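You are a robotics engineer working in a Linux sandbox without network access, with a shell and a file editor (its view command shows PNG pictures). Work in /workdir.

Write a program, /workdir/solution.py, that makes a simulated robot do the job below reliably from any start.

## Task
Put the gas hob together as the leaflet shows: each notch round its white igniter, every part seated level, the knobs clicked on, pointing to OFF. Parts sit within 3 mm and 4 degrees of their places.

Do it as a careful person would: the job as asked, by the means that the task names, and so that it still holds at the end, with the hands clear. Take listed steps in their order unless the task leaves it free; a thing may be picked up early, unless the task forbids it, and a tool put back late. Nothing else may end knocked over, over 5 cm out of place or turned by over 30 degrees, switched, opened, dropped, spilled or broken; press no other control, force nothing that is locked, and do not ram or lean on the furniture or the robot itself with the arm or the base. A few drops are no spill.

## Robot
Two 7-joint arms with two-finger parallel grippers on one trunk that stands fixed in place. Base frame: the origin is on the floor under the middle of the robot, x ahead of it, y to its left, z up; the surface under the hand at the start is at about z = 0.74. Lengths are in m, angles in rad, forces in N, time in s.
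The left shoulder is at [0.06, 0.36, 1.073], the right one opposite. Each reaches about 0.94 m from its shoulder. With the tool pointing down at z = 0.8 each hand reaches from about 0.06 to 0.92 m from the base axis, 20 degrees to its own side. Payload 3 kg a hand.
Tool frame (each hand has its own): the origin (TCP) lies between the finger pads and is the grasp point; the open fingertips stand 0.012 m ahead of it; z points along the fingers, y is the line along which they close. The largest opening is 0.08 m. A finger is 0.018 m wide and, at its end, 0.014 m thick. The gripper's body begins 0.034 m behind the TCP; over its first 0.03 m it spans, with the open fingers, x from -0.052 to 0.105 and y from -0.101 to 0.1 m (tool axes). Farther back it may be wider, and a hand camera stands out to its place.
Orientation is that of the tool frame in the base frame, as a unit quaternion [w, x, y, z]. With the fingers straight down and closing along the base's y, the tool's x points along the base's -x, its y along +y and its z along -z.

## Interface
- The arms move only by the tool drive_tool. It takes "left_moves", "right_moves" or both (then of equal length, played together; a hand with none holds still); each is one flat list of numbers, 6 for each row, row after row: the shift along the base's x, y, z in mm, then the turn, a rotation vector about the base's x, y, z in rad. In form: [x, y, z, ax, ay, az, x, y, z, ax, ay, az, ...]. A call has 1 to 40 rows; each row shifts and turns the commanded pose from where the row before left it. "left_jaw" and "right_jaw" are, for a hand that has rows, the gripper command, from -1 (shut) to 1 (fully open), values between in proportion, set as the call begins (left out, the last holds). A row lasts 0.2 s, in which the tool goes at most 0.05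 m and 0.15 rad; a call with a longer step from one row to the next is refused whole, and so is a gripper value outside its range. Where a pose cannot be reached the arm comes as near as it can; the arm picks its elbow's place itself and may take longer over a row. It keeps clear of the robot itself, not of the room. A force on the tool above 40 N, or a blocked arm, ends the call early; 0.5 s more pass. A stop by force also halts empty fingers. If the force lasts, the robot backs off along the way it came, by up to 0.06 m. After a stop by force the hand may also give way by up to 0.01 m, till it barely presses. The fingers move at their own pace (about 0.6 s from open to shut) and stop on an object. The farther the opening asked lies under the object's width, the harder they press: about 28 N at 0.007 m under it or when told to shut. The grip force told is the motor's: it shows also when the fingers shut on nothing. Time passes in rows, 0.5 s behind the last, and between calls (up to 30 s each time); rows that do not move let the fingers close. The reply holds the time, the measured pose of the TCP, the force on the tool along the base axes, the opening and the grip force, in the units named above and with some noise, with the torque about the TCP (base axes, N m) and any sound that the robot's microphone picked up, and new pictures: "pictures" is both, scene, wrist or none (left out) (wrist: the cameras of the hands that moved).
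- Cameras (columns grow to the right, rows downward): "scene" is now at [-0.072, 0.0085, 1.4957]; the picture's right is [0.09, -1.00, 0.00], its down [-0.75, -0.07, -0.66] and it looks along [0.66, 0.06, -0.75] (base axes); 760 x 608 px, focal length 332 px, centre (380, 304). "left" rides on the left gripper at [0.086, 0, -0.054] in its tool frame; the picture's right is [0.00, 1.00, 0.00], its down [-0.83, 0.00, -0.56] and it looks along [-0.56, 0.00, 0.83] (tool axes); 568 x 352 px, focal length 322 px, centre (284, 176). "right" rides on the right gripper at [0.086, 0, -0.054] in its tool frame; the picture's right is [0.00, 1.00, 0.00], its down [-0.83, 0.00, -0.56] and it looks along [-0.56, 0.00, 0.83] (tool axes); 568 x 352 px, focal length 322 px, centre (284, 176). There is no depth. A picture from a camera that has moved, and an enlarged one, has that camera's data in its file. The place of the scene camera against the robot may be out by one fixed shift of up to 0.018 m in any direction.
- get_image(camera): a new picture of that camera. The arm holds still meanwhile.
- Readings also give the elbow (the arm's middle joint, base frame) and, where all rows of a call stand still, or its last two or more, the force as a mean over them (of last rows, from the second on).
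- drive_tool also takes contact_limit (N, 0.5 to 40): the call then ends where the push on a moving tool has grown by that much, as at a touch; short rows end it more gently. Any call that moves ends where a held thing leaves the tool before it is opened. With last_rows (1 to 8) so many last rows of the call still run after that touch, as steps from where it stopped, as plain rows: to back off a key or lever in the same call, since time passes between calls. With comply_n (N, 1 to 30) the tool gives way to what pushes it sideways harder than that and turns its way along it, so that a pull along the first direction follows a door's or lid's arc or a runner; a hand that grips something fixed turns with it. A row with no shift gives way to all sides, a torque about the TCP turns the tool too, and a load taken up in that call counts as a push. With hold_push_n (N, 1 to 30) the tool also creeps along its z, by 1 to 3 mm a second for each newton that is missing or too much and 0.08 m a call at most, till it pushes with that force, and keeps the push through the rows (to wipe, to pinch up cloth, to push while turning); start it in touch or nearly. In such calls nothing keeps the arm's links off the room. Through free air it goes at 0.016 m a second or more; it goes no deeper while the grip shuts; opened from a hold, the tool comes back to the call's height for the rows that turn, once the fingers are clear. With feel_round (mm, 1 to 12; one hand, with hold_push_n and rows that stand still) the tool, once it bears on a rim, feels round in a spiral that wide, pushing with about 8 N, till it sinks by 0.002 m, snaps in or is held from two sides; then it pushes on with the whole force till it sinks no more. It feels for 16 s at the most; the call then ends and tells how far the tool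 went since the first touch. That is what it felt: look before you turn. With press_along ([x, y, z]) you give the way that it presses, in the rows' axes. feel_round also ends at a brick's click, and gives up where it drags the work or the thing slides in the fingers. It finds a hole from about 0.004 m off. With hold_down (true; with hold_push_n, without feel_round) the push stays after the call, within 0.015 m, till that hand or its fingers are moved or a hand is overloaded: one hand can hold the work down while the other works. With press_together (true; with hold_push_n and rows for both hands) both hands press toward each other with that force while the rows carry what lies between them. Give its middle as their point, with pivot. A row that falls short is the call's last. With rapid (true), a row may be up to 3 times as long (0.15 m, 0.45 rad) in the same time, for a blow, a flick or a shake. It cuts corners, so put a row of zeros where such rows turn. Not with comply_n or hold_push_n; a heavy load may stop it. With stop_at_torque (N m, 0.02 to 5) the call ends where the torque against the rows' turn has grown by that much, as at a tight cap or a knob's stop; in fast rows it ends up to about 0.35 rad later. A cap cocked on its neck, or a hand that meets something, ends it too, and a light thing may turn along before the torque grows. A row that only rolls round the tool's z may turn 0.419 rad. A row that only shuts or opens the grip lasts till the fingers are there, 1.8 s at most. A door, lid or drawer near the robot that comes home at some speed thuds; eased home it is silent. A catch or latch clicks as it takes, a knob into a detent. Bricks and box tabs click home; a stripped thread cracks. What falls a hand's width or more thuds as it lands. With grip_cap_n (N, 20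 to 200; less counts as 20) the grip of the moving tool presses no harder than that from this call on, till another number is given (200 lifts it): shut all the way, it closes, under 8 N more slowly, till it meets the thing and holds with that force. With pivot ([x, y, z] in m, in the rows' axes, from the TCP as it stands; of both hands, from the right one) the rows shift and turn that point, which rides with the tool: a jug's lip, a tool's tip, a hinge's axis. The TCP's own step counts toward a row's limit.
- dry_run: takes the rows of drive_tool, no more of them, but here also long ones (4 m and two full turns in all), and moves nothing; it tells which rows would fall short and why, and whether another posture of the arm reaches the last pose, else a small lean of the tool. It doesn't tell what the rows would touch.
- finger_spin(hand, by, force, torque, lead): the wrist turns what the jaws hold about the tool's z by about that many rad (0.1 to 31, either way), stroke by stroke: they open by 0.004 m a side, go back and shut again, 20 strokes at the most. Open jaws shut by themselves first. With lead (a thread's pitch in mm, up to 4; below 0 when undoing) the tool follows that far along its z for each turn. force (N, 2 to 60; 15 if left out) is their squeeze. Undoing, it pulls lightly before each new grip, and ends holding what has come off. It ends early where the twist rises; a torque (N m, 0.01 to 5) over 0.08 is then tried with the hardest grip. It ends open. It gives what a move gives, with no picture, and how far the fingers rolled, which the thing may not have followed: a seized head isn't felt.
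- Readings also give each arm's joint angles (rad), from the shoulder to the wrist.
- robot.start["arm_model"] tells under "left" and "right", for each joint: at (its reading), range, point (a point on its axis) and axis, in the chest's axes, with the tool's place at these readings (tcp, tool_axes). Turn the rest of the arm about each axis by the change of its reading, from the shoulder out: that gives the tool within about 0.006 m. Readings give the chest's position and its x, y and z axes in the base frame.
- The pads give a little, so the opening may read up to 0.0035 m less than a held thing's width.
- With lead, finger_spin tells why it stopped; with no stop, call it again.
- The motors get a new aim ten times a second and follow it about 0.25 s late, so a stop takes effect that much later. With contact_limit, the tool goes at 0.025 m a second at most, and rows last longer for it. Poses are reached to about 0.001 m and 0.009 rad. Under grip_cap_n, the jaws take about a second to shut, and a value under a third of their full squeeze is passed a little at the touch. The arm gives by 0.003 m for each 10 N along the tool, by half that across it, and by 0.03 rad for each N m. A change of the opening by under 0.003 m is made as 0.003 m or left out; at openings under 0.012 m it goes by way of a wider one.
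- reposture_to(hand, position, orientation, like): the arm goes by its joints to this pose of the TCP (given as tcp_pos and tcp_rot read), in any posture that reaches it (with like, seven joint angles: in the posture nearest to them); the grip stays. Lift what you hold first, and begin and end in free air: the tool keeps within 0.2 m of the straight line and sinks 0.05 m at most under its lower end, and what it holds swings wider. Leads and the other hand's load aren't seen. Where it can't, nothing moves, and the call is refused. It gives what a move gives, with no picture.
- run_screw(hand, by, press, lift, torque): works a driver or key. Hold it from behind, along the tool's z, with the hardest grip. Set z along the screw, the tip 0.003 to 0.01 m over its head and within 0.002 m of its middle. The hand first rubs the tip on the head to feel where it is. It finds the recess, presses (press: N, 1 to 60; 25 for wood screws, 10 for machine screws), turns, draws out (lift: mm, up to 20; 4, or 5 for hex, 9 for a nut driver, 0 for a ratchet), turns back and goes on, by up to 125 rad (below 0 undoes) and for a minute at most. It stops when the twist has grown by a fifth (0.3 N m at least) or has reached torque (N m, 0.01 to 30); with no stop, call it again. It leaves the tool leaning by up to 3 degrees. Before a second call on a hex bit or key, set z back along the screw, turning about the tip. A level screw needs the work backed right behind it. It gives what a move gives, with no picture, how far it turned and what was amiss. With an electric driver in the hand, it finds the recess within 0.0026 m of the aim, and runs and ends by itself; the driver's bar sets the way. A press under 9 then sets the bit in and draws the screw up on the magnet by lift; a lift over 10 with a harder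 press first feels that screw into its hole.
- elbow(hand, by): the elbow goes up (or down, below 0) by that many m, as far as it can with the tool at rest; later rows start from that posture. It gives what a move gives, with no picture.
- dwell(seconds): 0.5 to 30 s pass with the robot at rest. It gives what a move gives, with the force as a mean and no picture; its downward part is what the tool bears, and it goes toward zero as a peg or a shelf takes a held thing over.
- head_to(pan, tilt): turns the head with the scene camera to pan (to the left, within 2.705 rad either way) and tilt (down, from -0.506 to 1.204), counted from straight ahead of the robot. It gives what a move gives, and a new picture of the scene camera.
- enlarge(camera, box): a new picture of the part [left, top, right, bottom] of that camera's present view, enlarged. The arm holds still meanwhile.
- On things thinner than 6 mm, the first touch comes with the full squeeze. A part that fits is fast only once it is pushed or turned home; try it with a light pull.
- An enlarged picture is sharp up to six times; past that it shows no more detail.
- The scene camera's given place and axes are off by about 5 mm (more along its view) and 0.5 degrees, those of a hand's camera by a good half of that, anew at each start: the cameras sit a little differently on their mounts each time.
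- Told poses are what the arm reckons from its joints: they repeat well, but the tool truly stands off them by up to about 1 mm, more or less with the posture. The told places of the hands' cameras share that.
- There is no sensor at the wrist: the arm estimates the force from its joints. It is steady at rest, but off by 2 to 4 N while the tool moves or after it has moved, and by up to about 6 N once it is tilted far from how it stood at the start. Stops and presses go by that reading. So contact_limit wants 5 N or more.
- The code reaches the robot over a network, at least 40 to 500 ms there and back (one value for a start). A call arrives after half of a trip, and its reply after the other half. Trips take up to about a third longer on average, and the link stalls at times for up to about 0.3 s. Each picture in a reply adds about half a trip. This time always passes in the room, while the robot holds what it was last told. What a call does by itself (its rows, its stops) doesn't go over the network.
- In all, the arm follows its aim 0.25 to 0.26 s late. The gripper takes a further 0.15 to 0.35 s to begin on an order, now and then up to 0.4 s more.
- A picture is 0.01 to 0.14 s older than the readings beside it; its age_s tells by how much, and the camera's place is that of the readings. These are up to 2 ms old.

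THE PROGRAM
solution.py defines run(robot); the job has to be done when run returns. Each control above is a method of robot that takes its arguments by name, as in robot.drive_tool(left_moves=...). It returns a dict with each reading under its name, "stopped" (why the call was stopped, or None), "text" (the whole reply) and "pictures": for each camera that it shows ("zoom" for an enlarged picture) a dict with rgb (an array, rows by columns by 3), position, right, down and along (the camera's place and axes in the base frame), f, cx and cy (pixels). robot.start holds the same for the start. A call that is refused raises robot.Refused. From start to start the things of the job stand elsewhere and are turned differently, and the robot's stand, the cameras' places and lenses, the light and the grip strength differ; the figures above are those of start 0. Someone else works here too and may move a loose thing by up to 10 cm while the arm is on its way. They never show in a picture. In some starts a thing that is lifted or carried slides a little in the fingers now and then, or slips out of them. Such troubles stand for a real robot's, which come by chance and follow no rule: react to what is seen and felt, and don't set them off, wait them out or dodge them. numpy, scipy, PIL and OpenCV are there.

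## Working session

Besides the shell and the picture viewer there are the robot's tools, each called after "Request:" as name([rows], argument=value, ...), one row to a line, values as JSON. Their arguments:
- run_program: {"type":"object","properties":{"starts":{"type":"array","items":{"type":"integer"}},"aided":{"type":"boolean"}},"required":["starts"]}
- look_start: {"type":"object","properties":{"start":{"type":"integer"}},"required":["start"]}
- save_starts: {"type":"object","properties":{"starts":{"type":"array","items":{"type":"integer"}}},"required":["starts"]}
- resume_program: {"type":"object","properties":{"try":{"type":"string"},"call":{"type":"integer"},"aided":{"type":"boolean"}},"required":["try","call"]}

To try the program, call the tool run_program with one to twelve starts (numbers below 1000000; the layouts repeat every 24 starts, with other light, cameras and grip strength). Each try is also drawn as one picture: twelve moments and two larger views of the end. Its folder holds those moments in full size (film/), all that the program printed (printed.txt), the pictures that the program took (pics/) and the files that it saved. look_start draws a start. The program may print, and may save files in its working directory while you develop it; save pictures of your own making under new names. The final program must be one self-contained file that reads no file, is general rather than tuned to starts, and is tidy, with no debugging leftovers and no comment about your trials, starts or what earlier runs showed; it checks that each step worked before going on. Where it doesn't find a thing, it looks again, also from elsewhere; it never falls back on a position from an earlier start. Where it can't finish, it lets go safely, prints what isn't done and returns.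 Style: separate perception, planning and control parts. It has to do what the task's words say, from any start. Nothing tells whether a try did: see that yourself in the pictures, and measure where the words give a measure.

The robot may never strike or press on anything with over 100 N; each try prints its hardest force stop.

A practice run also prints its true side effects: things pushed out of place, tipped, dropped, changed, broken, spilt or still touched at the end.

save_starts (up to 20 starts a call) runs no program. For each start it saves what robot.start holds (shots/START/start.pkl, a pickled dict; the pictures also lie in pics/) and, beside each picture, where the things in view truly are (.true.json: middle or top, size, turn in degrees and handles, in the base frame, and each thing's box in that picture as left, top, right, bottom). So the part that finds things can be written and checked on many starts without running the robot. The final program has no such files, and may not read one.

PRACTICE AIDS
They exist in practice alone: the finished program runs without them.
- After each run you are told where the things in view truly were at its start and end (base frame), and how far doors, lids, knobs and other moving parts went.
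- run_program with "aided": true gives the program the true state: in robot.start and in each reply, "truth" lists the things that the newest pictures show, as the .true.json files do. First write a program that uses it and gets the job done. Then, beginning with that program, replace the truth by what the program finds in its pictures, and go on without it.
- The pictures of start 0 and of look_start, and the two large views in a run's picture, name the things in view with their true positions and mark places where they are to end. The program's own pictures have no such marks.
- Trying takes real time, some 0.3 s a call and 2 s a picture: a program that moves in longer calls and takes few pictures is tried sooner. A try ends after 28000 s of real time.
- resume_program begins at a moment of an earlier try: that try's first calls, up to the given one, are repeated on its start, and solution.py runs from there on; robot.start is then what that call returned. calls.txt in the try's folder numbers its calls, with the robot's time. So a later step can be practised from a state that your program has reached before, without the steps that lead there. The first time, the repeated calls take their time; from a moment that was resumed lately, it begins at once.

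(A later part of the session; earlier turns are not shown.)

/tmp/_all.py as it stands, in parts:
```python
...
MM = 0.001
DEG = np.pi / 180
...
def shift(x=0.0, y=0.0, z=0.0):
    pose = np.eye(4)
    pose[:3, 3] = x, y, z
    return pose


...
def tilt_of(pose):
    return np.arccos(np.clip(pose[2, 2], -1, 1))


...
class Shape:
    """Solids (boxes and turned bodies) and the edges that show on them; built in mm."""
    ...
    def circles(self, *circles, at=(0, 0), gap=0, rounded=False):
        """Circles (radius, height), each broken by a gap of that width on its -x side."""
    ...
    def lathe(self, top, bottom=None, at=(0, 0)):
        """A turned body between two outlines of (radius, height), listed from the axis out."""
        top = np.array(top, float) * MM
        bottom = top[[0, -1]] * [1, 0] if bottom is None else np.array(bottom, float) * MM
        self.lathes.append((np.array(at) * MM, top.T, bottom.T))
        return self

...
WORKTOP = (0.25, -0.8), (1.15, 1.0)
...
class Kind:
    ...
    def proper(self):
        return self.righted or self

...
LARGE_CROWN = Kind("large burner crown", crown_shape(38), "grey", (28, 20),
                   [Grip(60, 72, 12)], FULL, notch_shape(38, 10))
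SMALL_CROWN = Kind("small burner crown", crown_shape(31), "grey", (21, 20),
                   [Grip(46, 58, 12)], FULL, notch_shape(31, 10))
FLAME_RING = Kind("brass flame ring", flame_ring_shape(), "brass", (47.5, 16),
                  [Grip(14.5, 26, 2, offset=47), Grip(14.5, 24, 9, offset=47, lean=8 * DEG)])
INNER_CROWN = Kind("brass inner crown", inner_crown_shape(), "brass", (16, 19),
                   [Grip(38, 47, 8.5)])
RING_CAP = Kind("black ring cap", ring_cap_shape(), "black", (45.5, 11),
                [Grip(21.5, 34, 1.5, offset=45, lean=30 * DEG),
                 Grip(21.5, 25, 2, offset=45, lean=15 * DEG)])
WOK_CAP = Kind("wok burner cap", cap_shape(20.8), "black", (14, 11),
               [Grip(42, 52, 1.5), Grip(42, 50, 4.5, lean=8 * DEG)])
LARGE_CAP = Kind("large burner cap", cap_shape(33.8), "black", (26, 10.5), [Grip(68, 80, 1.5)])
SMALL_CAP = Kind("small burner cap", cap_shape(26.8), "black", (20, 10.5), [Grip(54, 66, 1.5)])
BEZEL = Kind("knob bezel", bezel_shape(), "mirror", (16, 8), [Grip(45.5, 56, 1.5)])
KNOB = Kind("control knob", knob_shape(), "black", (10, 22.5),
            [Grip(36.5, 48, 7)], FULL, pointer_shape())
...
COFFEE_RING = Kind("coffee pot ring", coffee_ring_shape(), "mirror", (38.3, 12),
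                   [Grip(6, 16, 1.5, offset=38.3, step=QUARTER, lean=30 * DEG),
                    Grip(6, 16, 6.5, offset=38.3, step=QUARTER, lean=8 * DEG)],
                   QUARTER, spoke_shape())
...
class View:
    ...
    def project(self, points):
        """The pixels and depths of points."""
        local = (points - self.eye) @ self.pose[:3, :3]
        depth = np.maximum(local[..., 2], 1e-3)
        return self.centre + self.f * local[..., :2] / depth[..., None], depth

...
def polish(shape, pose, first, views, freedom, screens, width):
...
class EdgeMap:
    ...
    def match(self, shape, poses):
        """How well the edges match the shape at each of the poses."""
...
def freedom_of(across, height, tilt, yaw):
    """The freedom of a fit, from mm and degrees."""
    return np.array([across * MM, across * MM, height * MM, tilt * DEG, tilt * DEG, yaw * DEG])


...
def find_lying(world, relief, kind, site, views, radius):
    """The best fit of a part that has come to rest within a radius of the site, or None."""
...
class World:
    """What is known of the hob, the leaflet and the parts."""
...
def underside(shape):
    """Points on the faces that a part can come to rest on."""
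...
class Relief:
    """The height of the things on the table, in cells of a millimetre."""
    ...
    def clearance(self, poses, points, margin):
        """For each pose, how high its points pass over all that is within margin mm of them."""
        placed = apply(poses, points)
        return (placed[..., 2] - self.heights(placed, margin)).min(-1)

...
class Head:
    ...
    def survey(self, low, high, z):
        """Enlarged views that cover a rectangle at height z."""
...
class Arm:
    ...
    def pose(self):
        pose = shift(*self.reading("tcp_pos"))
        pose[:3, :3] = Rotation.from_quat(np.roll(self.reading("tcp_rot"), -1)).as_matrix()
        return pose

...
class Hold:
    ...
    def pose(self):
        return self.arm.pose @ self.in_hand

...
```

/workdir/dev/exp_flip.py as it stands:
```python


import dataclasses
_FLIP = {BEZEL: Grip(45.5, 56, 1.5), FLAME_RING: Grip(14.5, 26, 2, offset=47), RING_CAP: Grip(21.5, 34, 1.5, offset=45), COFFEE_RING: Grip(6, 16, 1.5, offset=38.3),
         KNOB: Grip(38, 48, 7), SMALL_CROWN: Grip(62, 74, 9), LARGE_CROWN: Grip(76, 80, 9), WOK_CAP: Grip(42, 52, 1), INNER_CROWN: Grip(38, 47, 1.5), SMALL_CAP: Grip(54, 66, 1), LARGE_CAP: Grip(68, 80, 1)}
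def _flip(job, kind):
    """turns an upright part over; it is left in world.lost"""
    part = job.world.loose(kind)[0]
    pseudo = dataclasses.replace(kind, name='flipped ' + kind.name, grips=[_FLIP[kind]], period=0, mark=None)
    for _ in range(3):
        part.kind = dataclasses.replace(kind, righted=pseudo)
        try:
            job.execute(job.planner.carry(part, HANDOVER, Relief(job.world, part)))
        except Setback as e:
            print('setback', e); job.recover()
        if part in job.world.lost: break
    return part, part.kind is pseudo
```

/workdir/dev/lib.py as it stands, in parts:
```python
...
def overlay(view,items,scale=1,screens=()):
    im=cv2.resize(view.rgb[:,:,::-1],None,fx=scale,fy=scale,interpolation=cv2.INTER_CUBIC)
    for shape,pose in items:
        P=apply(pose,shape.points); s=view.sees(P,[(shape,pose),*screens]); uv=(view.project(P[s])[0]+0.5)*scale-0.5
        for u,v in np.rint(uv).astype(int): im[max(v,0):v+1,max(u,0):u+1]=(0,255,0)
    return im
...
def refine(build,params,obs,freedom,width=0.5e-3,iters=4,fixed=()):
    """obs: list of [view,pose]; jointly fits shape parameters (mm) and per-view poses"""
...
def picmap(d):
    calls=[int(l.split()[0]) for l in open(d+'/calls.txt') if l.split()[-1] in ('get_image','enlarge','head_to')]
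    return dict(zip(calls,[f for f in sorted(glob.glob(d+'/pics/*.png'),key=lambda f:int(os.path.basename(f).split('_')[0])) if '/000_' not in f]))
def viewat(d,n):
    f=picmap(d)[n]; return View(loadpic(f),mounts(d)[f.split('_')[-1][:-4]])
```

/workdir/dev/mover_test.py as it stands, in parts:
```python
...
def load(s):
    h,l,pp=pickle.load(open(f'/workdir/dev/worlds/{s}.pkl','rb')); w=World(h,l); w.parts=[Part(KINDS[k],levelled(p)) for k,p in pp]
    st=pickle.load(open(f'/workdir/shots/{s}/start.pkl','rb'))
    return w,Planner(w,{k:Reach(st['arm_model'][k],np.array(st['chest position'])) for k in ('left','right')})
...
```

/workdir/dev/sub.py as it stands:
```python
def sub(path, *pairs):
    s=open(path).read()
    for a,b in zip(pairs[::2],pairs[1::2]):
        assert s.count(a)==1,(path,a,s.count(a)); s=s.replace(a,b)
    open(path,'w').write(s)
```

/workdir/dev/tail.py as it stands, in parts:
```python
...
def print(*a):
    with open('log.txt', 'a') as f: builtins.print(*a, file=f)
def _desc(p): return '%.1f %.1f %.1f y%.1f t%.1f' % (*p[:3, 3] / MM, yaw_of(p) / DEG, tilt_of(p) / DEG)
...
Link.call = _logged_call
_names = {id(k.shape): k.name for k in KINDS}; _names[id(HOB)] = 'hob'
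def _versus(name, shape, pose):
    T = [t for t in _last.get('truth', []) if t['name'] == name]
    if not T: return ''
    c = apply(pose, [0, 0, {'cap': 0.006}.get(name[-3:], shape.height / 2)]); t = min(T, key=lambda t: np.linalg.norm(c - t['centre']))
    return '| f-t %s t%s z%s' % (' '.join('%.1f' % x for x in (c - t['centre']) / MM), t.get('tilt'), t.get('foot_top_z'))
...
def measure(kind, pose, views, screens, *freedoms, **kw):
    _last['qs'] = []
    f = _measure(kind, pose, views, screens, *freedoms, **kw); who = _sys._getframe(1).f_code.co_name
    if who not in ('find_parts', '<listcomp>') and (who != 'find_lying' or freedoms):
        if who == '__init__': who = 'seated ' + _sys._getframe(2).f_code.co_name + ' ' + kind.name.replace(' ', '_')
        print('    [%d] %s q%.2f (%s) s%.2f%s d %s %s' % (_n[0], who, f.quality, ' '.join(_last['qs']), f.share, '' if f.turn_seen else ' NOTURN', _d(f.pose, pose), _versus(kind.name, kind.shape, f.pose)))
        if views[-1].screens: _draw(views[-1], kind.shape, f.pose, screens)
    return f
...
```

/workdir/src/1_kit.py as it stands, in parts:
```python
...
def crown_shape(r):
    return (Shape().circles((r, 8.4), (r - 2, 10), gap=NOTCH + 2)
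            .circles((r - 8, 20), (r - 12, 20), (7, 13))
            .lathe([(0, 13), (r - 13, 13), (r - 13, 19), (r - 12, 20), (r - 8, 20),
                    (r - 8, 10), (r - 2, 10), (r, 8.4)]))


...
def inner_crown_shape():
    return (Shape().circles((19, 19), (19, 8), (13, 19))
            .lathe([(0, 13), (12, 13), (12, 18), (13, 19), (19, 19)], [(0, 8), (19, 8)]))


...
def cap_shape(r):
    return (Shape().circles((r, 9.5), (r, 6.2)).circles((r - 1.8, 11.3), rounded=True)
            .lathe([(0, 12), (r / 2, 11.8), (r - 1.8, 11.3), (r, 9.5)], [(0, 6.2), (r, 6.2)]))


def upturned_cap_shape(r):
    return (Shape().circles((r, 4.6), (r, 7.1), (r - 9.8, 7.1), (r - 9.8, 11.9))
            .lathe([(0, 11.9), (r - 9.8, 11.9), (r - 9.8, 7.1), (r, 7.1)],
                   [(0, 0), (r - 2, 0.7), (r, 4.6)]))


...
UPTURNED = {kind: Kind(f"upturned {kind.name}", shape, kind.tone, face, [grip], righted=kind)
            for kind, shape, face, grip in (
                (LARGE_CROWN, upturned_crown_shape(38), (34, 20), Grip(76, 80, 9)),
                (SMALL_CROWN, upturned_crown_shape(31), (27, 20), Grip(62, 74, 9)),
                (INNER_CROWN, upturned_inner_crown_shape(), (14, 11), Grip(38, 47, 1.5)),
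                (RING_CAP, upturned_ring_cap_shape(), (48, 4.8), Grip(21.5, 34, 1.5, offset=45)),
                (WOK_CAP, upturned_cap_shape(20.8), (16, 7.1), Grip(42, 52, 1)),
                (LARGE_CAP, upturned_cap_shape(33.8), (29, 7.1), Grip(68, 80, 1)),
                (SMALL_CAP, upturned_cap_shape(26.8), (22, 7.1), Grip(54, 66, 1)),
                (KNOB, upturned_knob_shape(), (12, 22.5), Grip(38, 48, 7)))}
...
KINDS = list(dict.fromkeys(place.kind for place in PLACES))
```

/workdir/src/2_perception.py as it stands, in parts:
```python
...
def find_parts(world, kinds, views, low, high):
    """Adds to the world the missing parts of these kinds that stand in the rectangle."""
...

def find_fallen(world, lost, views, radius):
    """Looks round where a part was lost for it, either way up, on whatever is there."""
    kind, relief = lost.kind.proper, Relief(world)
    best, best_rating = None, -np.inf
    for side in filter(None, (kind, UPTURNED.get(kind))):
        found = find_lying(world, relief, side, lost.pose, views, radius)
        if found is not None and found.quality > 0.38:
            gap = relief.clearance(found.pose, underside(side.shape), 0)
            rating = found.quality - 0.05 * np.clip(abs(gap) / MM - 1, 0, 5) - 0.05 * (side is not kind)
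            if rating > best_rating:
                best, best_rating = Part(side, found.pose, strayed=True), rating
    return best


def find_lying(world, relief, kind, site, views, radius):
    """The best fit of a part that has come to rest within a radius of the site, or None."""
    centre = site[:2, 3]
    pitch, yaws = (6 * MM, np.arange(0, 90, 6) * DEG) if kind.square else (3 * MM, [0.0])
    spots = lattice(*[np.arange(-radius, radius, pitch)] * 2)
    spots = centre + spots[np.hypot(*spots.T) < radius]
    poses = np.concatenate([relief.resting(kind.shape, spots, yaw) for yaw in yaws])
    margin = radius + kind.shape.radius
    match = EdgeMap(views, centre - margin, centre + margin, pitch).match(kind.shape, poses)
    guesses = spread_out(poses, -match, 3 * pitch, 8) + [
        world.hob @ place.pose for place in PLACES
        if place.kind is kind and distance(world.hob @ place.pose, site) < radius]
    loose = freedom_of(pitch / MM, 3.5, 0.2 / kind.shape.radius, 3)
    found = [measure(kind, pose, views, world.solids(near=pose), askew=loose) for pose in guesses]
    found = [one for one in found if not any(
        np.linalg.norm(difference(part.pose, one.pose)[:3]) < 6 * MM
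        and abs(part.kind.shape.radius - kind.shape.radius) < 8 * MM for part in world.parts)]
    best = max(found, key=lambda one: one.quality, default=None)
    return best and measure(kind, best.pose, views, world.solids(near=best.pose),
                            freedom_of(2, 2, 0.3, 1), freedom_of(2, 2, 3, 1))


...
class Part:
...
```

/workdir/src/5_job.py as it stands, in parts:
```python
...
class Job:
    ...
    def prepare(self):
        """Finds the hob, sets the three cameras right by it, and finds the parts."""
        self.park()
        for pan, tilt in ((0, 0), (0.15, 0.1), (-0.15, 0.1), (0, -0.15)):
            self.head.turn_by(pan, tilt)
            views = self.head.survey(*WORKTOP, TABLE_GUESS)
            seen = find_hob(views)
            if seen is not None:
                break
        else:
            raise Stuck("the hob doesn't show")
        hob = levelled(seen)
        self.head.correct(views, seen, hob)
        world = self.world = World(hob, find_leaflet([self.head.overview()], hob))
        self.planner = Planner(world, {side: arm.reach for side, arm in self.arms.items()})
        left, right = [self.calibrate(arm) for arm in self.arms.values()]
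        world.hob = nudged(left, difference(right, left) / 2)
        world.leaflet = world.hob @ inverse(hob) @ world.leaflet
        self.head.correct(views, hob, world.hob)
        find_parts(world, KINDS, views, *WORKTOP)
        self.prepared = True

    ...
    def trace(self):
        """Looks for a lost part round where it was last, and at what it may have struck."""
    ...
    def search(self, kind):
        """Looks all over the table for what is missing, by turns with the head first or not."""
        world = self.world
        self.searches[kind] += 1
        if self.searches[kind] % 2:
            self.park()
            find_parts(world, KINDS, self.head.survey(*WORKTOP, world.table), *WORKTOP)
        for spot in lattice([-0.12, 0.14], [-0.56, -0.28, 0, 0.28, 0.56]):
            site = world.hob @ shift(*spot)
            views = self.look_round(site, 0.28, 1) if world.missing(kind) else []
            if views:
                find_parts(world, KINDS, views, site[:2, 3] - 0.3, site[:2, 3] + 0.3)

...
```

```bash
cd /workdir; cat > /tmp/t.py <<'EOF'
exec(open('/workdir/dev/lib.py').read())
def hobz(d):
    L=open(d+'/log.txt').read().split('\n'); return {l.split()[1]:float(l.split('|')[1].split()[2])*MM for l in L if l.startswith('calib')}
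C=[('028_start38',317,699.4,10.1,33.8),('028_start38',412,680.3,59.8,33.8),('028_start38',464,750.2,-40.4,33.8),('028_start38',601,770.4,118.2,33.8),('030_start2',170,489.6,60.9,33.8),('030_start2',174,489.6,60.9,33.8)]
C2=[('028_start36',398,460.6,69.7,26.8),('028_start36',452,589.5,100.8,26.8),('028_start36',516,470.2,119.5,26.8)]
ims=[]
for CC in (C,C2):
  obs=[]
  for d,n,x,y,r in CC:
    d='runs/'+d; pm=picmap(d)
    for m in [c for c in sorted(pm) if c<=n][-2:]:
        side=pm[m].split('_')[-1][:-4]
        if side not in('left','right'): continue
        obs.append([viewat(d,m),shift(x*MM,y*MM,hobz(d)[side])])
  def build(R,a,b,rb,h): return Shape().circles((R,a),(R,b),(rb,b),(rb,h)).lathe([(0,h),(rb,h),(rb,b),(R,b)],[(0,0),(R-2,0.7),(R,a)])
  for init in (dict(R=r,a=2.6,b=5.6,rb=r-9.8,h=11.9),dict(R=r,a=4.6,b=7.1,rb=r-9.8,h=11.9)):
    oo=[[v,p.copy()] for v,p in obs]
    P=refine(build,init,oo,freedom_of(2,0.01,0.1,0.01),width=0.6e-3,iters=6)
    S=build(**P); print([round(polish(S,p,p,[v],freedom_of(.3,.01,.1,.01),[],0.5e-3).quality,2) for v,p in oo])
    row=[]
    for v,p in oo[:4]:
        u=v.project(p[:3,3])[0]; im=overlay(v,[(S,p)],3); x0,y0=int(u[0]*3)-190,int(u[1]*3)-190
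        raw=cv2.resize(v.rgb[:,:,::-1],None,fx=3,fy=3,interpolation=cv2.INTER_CUBIC)
        im=np.where((im==(0,255,0)).all(-1,keepdims=True),im,(255*(raw/255.)**0.55).astype(np.uint8))
        row.append(cv2.copyMakeBorder(im,400,400,400,400,cv2.BORDER_CONSTANT)[y0+400:y0+780,x0+400:x0+780])
    ims.append(np.hstack(row))
cv2.imwrite('/tmp/o.png',np.vstack(ims))
EOF
python3 /tmp/t.py
```

```text
R=33.85(0.11) a=2.30(0.49) b=5.38(0.44) rb=24.14(0.08) h=10.00(0.44)
[0.73, 0.71, 0.72, 0.72, 0.66, 0.6, 0.73, 0.74, 0.0, 0.68, 0.61, 0.66]
R=33.94(0.11) a=2.48(0.49) b=5.20(0.44) rb=24.13(0.08) h=9.96(0.44)
[0.74, 0.72, 0.74, 0.73, 0.65, 0.59, 0.75, 0.75, 0.0, 0.67, 0.6, 0.64]
R=26.88(0.15) a=2.09(1.01) b=5.24(0.97) rb=17.18(0.11) h=9.87(0.95)
[0.76, 0.72, 0.72, 0.74, 0.73, 0.71]
R=27.34(0.16) a=3.42(1.01) b=4.12(0.98) rb=16.16(0.12) h=12.31(0.95)
[0.68, 0.67, 0.69, 0.69, 0.68, 0.67]
```

View /tmp/o.png

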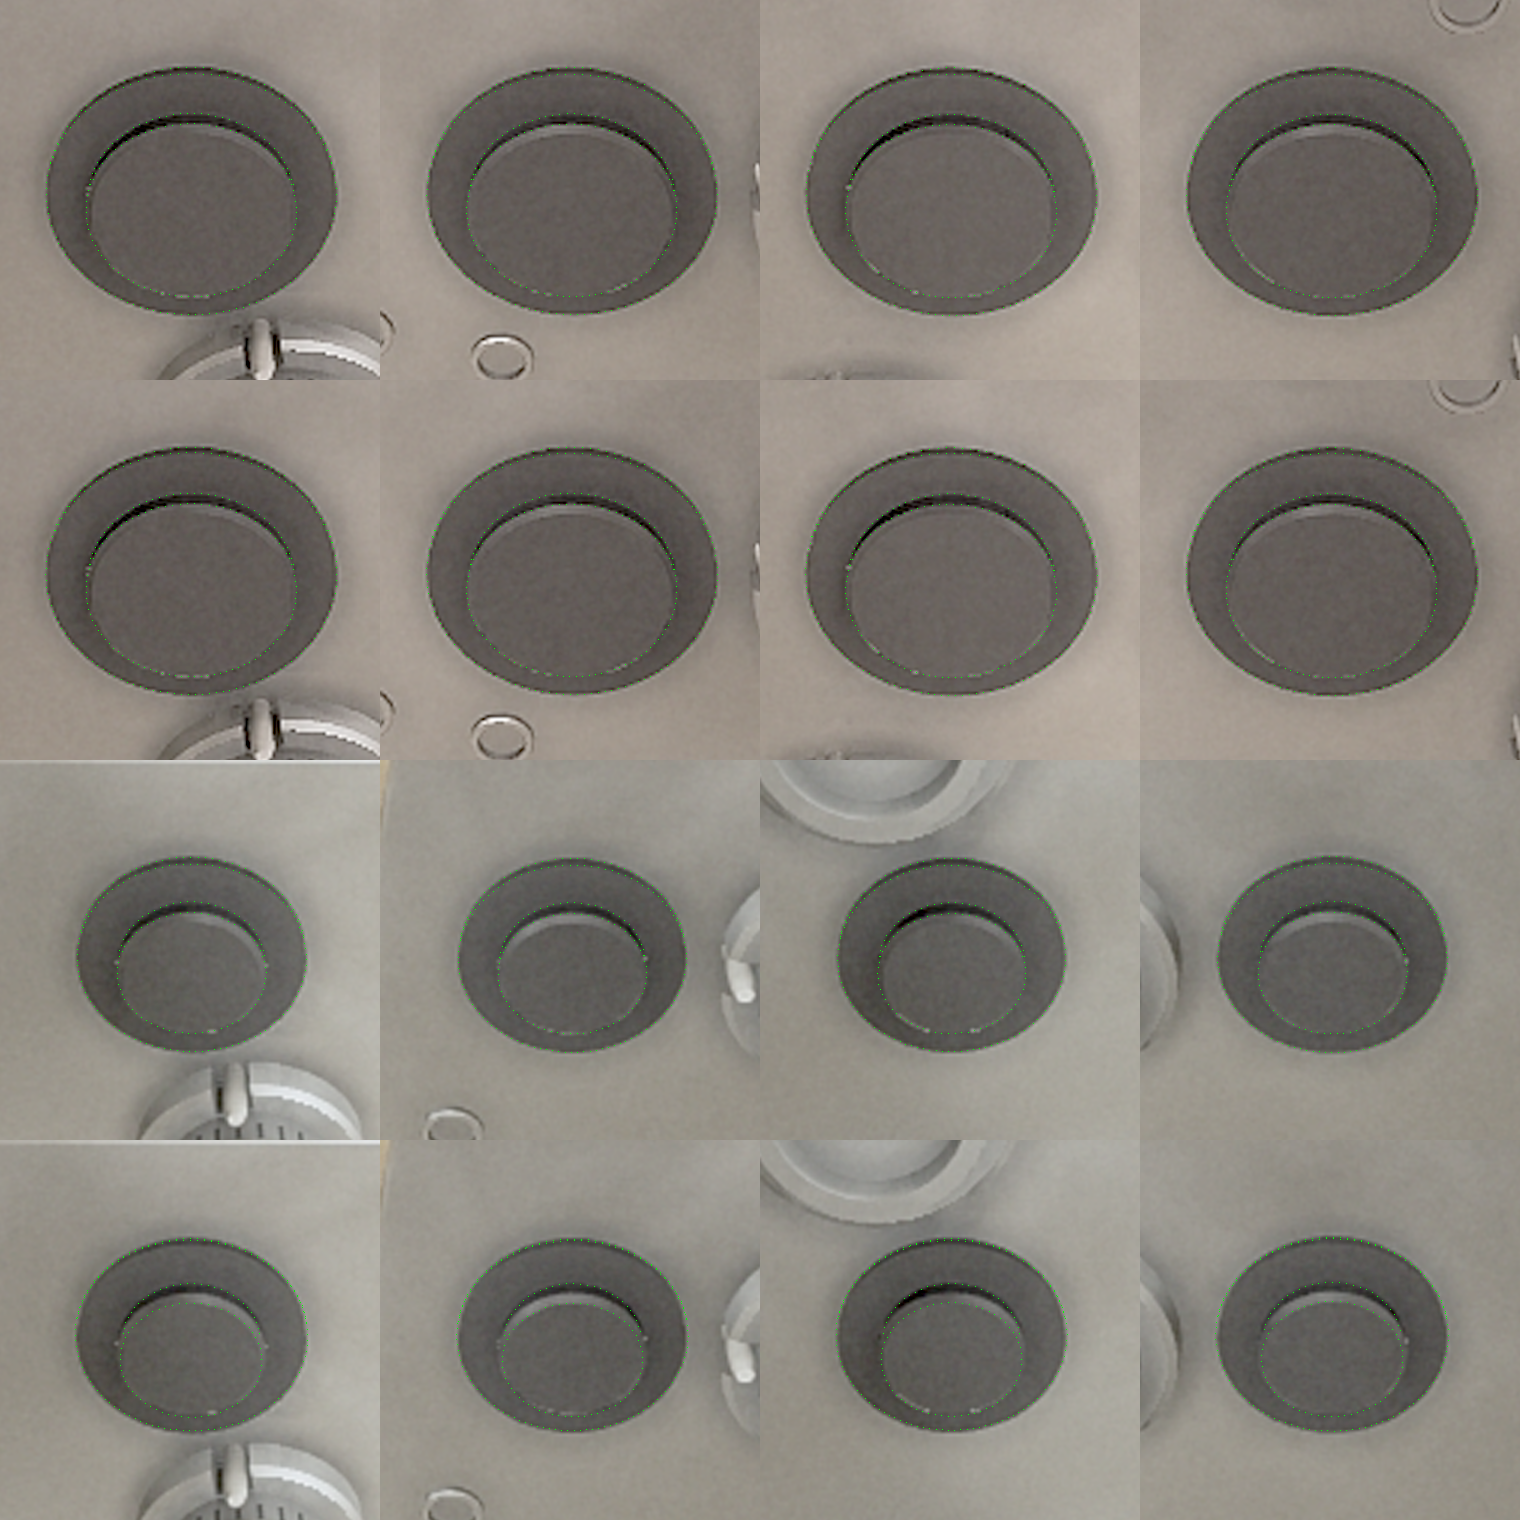

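```bash
cd /workdir; cat > /tmp/e.py <<'EOF'
exec(open('dev/sub.py').read())
sub('src/1_kit.py',
'''    return (Shape().circles((r, 4.6), (r, 7.1), (r - 9.8, 7.1), (r - 9.8, 11.9))
            .lathe([(0, 11.9), (r - 9.8, 11.9), (r - 9.8, 7.1), (r, 7.1)],
                   [(0, 0), (r - 2, 0.7), (r, 4.6)]))''',
'''    return (Shape().circles((r, 2.4), (r, 5.4), (r - 9.7, 5.4), (r - 9.7, 10))
            .lathe([(0, 12), (r - 11.5, 12), (r - 9.7, 10), (r - 9.7, 5.4), (r, 5.4)],
                   [(0, 0), (r - 2, 0.7), (r, 2.4)]))''',
'''(r - 1.8, 11.3), (r, 9.5)], [(0, 6.2), (r, 6.2)]))''',
'''(r - 1.8, 11.3), (r, 9.5)],
                   [(0, 0), (r - 11, 0), (r - 9.7, 6.2), (r, 6.2)]))''',
'''(13, 19), (19, 19)], [(0, 8), (19, 8)]))''',
'''(13, 19), (19, 19)],
                   [(0, 0), (8, 0), (8, 8), (19, 8)]))''',
'''                    (r - 8, 10), (r - 2, 10), (r, 8.4)]))''',
'''                    (r - 8, 10), (r - 2, 10), (r, 8.4)],
                   [(0, 8.5), (r - 8.2, 8.5), (r - 8.2, 0), (r, 0)]))''',
"(16, 7.1)","(16, 5.4)","(29, 7.1)","(29, 5.4)","(22, 7.1)","(22, 5.4)")
EOF
python3 /tmp/e.py; sed -i 's/Pool(4)/Pool(2)/' dev/fallen_test.py; time python3 dev/fallen_test.py 028 | awk '{$1=$1};1' | sed 's/was [^|]*//'
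cat > /tmp/t.py <<'EOF'
exec(open('/workdir/dev/lib.py').read())
import re
KN={k.name:k for k in KINDS}
for d in sorted(glob.glob('runs/030_start*')):
    L=open(d+'/log.txt').read().split('\n'); hob=np.mean([[float(x) for x in l.split('|')[1].split()[:3]] for l in L if l.startswith('calib')],axis=0)*MM
    P=[re.match(r'PIC (\d+) (.*?) \| (\w+) (\S+) (\S+) (\S+)',l) for l in L if l.startswith('PIC')]
    for i in range(0,len(P),3):
        m=P[i]; k=KN[m[2]]
        if k not in UPTURNED or m[3]!='True': continue
        w=World(shift(*hob),shift(1.2,0,0.74)); rel=Relief(w); views=[viewat(d,int(p[1])) for p in P[i:i+2]]; out=m[2]
        for kk in (k,UPTURNED[k]):
            f=find_lying(w,rel,kk,shift(*[float(x)*MM for x in m.group(4,5,6)]),views,0.13)
            out+=' q%.2f gap %.1f at %.0f %.0f t%.0f |'%(f.quality,rel.clearance(f.pose,underside(kk.shape),0)/MM,*f.pose[:2,3]/MM,tilt_of(f.pose)/DEG) if f else ' none |'
        print(out)
EOF
python3 /tmp/t.py
```

```text
start32 144 brass inner crown 0 z | q0.70 gap -0.9 at 704 301 t0 | q0.52 gap -0.9 at 704 301 t0 |
start32 185 black ring cap 7 z | q0.61 gap -1.4 at 644 694 t8 | q0.32 gap 6.1 at 644 693 t0 |
start32 226 wok burner cap 15 | q0.73 gap -1.1 at 567 89 t14 | q0.48 gap -2.5 at 567 89 t14 |
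start32 291 small burner cap 0 z | q0.79 gap -0.6 at 524 86 t0 | q0.48 gap -2.2 at 524 86 t0 |
start32 444 control knob 0 z | q0.57 gap -0.6 at 532 -309 t0 | q0.45 gap -5.8 at 526 -396 t9 |
start33 193 brass inner crown 0 z | q0.63 gap -0.5 at 455 -198 t0 | q0.48 gap 7.9 at 455 -198 t0 |
start33 235 black ring cap 0 z | q0.56 gap -0.6 at 594 678 t0 | q0.38 gap 2.6 at 594 678 t0 |
start33 275 wok burner cap 10 | q0.57 gap -2.5 at 690 176 t9 | q0.38 gap -0.8 at 691 176 t9 |
start33 427 control knob | q0.61 gap 0.3 at 495 -340 t0 | q0.41 gap -6.8 at 495 -338 t10 |
start33 470 control knob | q0.58 gap -0.1 at 495 -242 t0 | q0.36 gap -4.5 at 495 -243 t0 |
start34 131 small burner crown 0 z | q0.61 gap -16.8 at 525 86 t0 | q0.30 gap -8.2 at 524 87 t0 |
start35 176 brass inner crown 33 | q0.65 gap -0.9 at 608 73 t33 | q0.28 gap 5.0 at 612 79 t0 |
start35 311 small burner cap 10 | q0.72 gap -0.7 at 560 -47 t10 | q0.44 gap -2.0 at 561 -48 t10 |
start35 413 control knob 0 z | q0.70 gap -0.1 at 538 -341 t0 | q0.46 gap -7.2 at 536 -340 t9 |
start35 470 control knob 0 z | q0.62 gap 0.1 at 544 -454 t0 | q0.45 gap -8.3 at 543 -455 t8 |
start36 125 small burner crown 0 z | q0.49 gap -1.2 at 646 -358 t0 | q0.41 gap -13.1 at 646 -358 t0 |
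start36 239 brass inner crown 0 z | q0.64 gap -0.6 at 622 189 t0 | q0.47 gap 4.3 at 622 189 t0 |
start36 352 small burner cap 180 | q0.74 gap -4.3 at 629 -52 t0 | q0.66 gap -0.1 at 629 -53 t0 |
start36 398 small burner cap 180 | q0.78 gap -4.3 at 460 70 t0 | q0.73 gap -0.2 at 460 70 t0 |
start36 452 small burner cap 180 | q0.77 gap -4.3 at 589 101 t0 | q0.70 gap -0.2 at 589 101 t0 |
start36 516 small burner cap 180 | q0.78 gap -4.1 at 470 120 t0 | q0.71 gap -0.0 at 470 120 t0 |
start37 187 brass inner crown 180 | q0.59 gap -8.7 at 602 117 t0 | q0.75 gap -0.7 at 602 117 t0 |
start37 261 wok burner cap 0 z | q0.79 gap -0.6 at 629 359 t0 | q0.51 gap 3.5 at 629 359 t0 |
start37 301 wok burner cap 0 z | q0.79 gap -0.7 at 659 379 t0 | q0.51 gap 3.5 at 659 379 t0 |
start37 348 wok burner cap 0 z | q0.82 gap -0.9 at 770 369 t0 | q0.52 gap 3.3 at 770 369 t0 |
start37 385 wok burner cap 0 z | q0.84 gap -0.5 at 610 289 t0 | q0.54 gap 3.6 at 610 289 t0 |
start37 422 wok burner cap 0 z | q0.79 gap -0.4 at 730 389 t0 | q0.50 gap 3.8 at 730 389 t0 |
start37 468 wok burner cap 0 z | q0.78 gap -0.9 at 790 260 t0 | q0.51 gap 3.2 at 790 260 t0 |
start37 513 wok burner cap 0 z | q0.77 gap -0.6 at 661 380 t0 | q0.50 gap 3.6 at 661 380 t0 |
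start37 534 wok burner cap 0 z | q0.79 gap -0.5 at 638 377 t0 | q0.51 gap 3.6 at 638 377 t0 |
start37 583 brass inner crown 180 | q0.58 gap -8.2 at 611 308 t0 | q0.73 gap -0.3 at 611 308 t0 |
start37 651 black ring cap 25 | q0.61 gap -0.9 at 634 267 t25 | q0.38 gap -2.0 at 632 267 t25 |
start38 162 brass inner crown 0 z | q0.68 gap -0.7 at 575 -32 t0 | q0.50 gap 7.3 at 574 -32 t0 |
start38 240 large burner cap 180 | q0.65 gap -3.8 at 758 -117 t0 | q0.58 gap 0.6 at 758 -117 t0 |
start38 317 large burner cap 180 | q0.77 gap -4.2 at 699 10 t0 | q0.70 gap -0.1 at 699 10 t0 |
start38 366 large burner cap 180 | q0.73 gap -4.2 at 699 9 t0 | q0.68 gap -0.1 at 699 10 t0 |
start38 412 large burner cap 180 | q0.79 gap -4.1 at 680 60 t0 | q0.72 gap 0.1 at 680 60 t0 |
start38 464 large burner cap 180 | q0.70 gap -4.3 at 750 -40 t0 | q0.62 gap 0.0 at 750 -40 t0 |
start38 503 large burner cap 180 | q0.77 gap -4.2 at 671 10 t0 | q0.68 gap -0.1 at 671 10 t0 |
start38 557 large burner cap 180 | q0.76 gap -4.5 at 690 39 t0 | q0.70 gap -0.2 at 690 39 t0 |
start38 601 large burner cap 180 | q0.78 gap -4.1 at 770 118 t0 | q0.72 gap -0.0 at 770 118 t0 |
start38 646 large burner cap 180 | q0.77 gap -4.2 at 690 20 t0 | q0.68 gap 0.0 at 690 20 t0 |
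start39 122 small burner crown 0 z | q0.57 gap -0.6 at 569 -146 t0 | q0.46 gap -12.0 at 569 -146 t0 |
start39 226 wok burner cap 0 z | q0.68 gap -1.3 at 541 -75 t0 | q0.44 gap 2.8 at 541 -75 t0 |
start39 417 control knob | q0.58 gap 0.8 at 481 109 t0 | q0.30 gap -0.9 at 481 111 t0 |
small burner crown q0.27 gap -0.6 at 588 -39 t0 | q0.64 gap -0.4 at 588 -39 t0 |
black ring cap q0.36 gap -7.0 at 578 132 t3 | q0.58 gap -0.8 at 580 132 t0 |
control knob q0.31 gap -5.3 at 536 -136 t15 | q0.51 gap -0.1 at 580 -20 t0 |
large burner cap q0.69 gap -4.6 at 490 62 t0 | q0.62 gap -0.4 at 490 62 t0 |
large burner crown q0.19 gap 3.3 at 516 -68 t0 | q0.65 gap -0.2 at 520 -71 t14 |
real	3m22.604s
user	6m28.354s
sys	0m6.722s
```

```bash
cd /workdir; cat > /tmp/e.py <<'EOF'
exec(open('dev/sub.py').read())
s=open('src/2_perception.py').read()
a=s.index('def find_fallen'); b=s.index('def find_lying')
s=s[:a]+'''def find_fallen(world, lost, views, radius):
    """Looks round where a part was lost for it, either way up, on whatever is there.

    A fit counts for less where it would float over what is there or sink into it.
    """
    relief, best, best_rating = Relief(world), None, 0.0
    for kind in filter(None, (lost.kind.proper, UPTURNED.get(lost.kind.proper))):
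        found = find_lying(world, relief, kind, lost.pose, views, radius)
        if found and found.quality > 0.38:
            gap = abs(relief.clearance(found.pose, underside(kind.shape), 0))
            rating = found.quality * np.interp(gap, [1 * MM, 4 * MM], [1, 0.78])
            if rating > best_rating:
                best, best_rating = Part(kind, found.pose, strayed=True), rating
    return best


'''+s[b:]
open('src/2_perception.py','w').write(s)
sub('src/5_job.py','''        world = self.world
        self.searches[kind] += 1''','''        world, kinds = self.world, [*KINDS, *UPTURNED.values()]
        self.searches[kind] += 1''',
"find_parts(world, KINDS, self.head.survey(*WORKTOP, world.table), *WORKTOP)","find_parts(world, kinds, self.head.survey(*WORKTOP, world.table), *WORKTOP)",
"find_parts(world, KINDS, views, site[:2, 3] - 0.3","find_parts(world, kinds, views, site[:2, 3] - 0.3")
sub('dev/tail.py',"_names = {id(k.shape): k.name for k in KINDS}","_names = {id(k.shape): k.name for k in [*KINDS, *UPTURNED.values()]}",
"_versus(kind.name, kind.shape, f.pose)))","_versus(kind.proper.name, kind.shape, f.pose)))")
EOF
python3 /tmp/e.py
cat > dev/exp_flip2.py <<'EOF'


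_prepare2 = Job.prepare
def _flipping_prepare(job):
    _prepare2(job)
    sets = [[SMALL_CROWN, INNER_CROWN, WOK_CAP], [LARGE_CROWN, RING_CAP, KNOB], [LARGE_CAP, SMALL_CAP, BEZEL], [FLAME_RING, COFFEE_RING, INNER_CROWN]]
    key = int(round(job.link.robot.start['left_tcp_pos'][0] * 1e4))
    for kind in sets[key % 4]:
        try:
            part, ok = _flip(job, kind); print('FLIPPED', kind.name, ok, _desc(part.pose))
            part.kind = kind
            while job.world.lost: job.trace()
        except Exception: print(traceback.format_exc())
Job.prepare = _flipping_prepare
EOF
python3 dev/build.py dev/tail.py dev/exp_flip.py dev/exp_flip2.py
python3 - <<'EOF'
import pickle
for s in range(24):
    st=pickle.load(open(f'/workdir/shots/{s}/start.pkl','rb')); print(s,int(round(st['left_tcp_pos'][0]*1e4))%4,end='; ')
EOF
```

```text
2116 lines
0 3; 1 2; 2 0; 3 1; 4 0; 5 2; 6 2; 7 1; 8 2; 9 0; 10 1; 11 3; 12 2; 13 0; 14 0; 15 1; 16 2; 17 1; 18 3; 19 0; 20 2; 21 0; 22 1; 23 3; 
```

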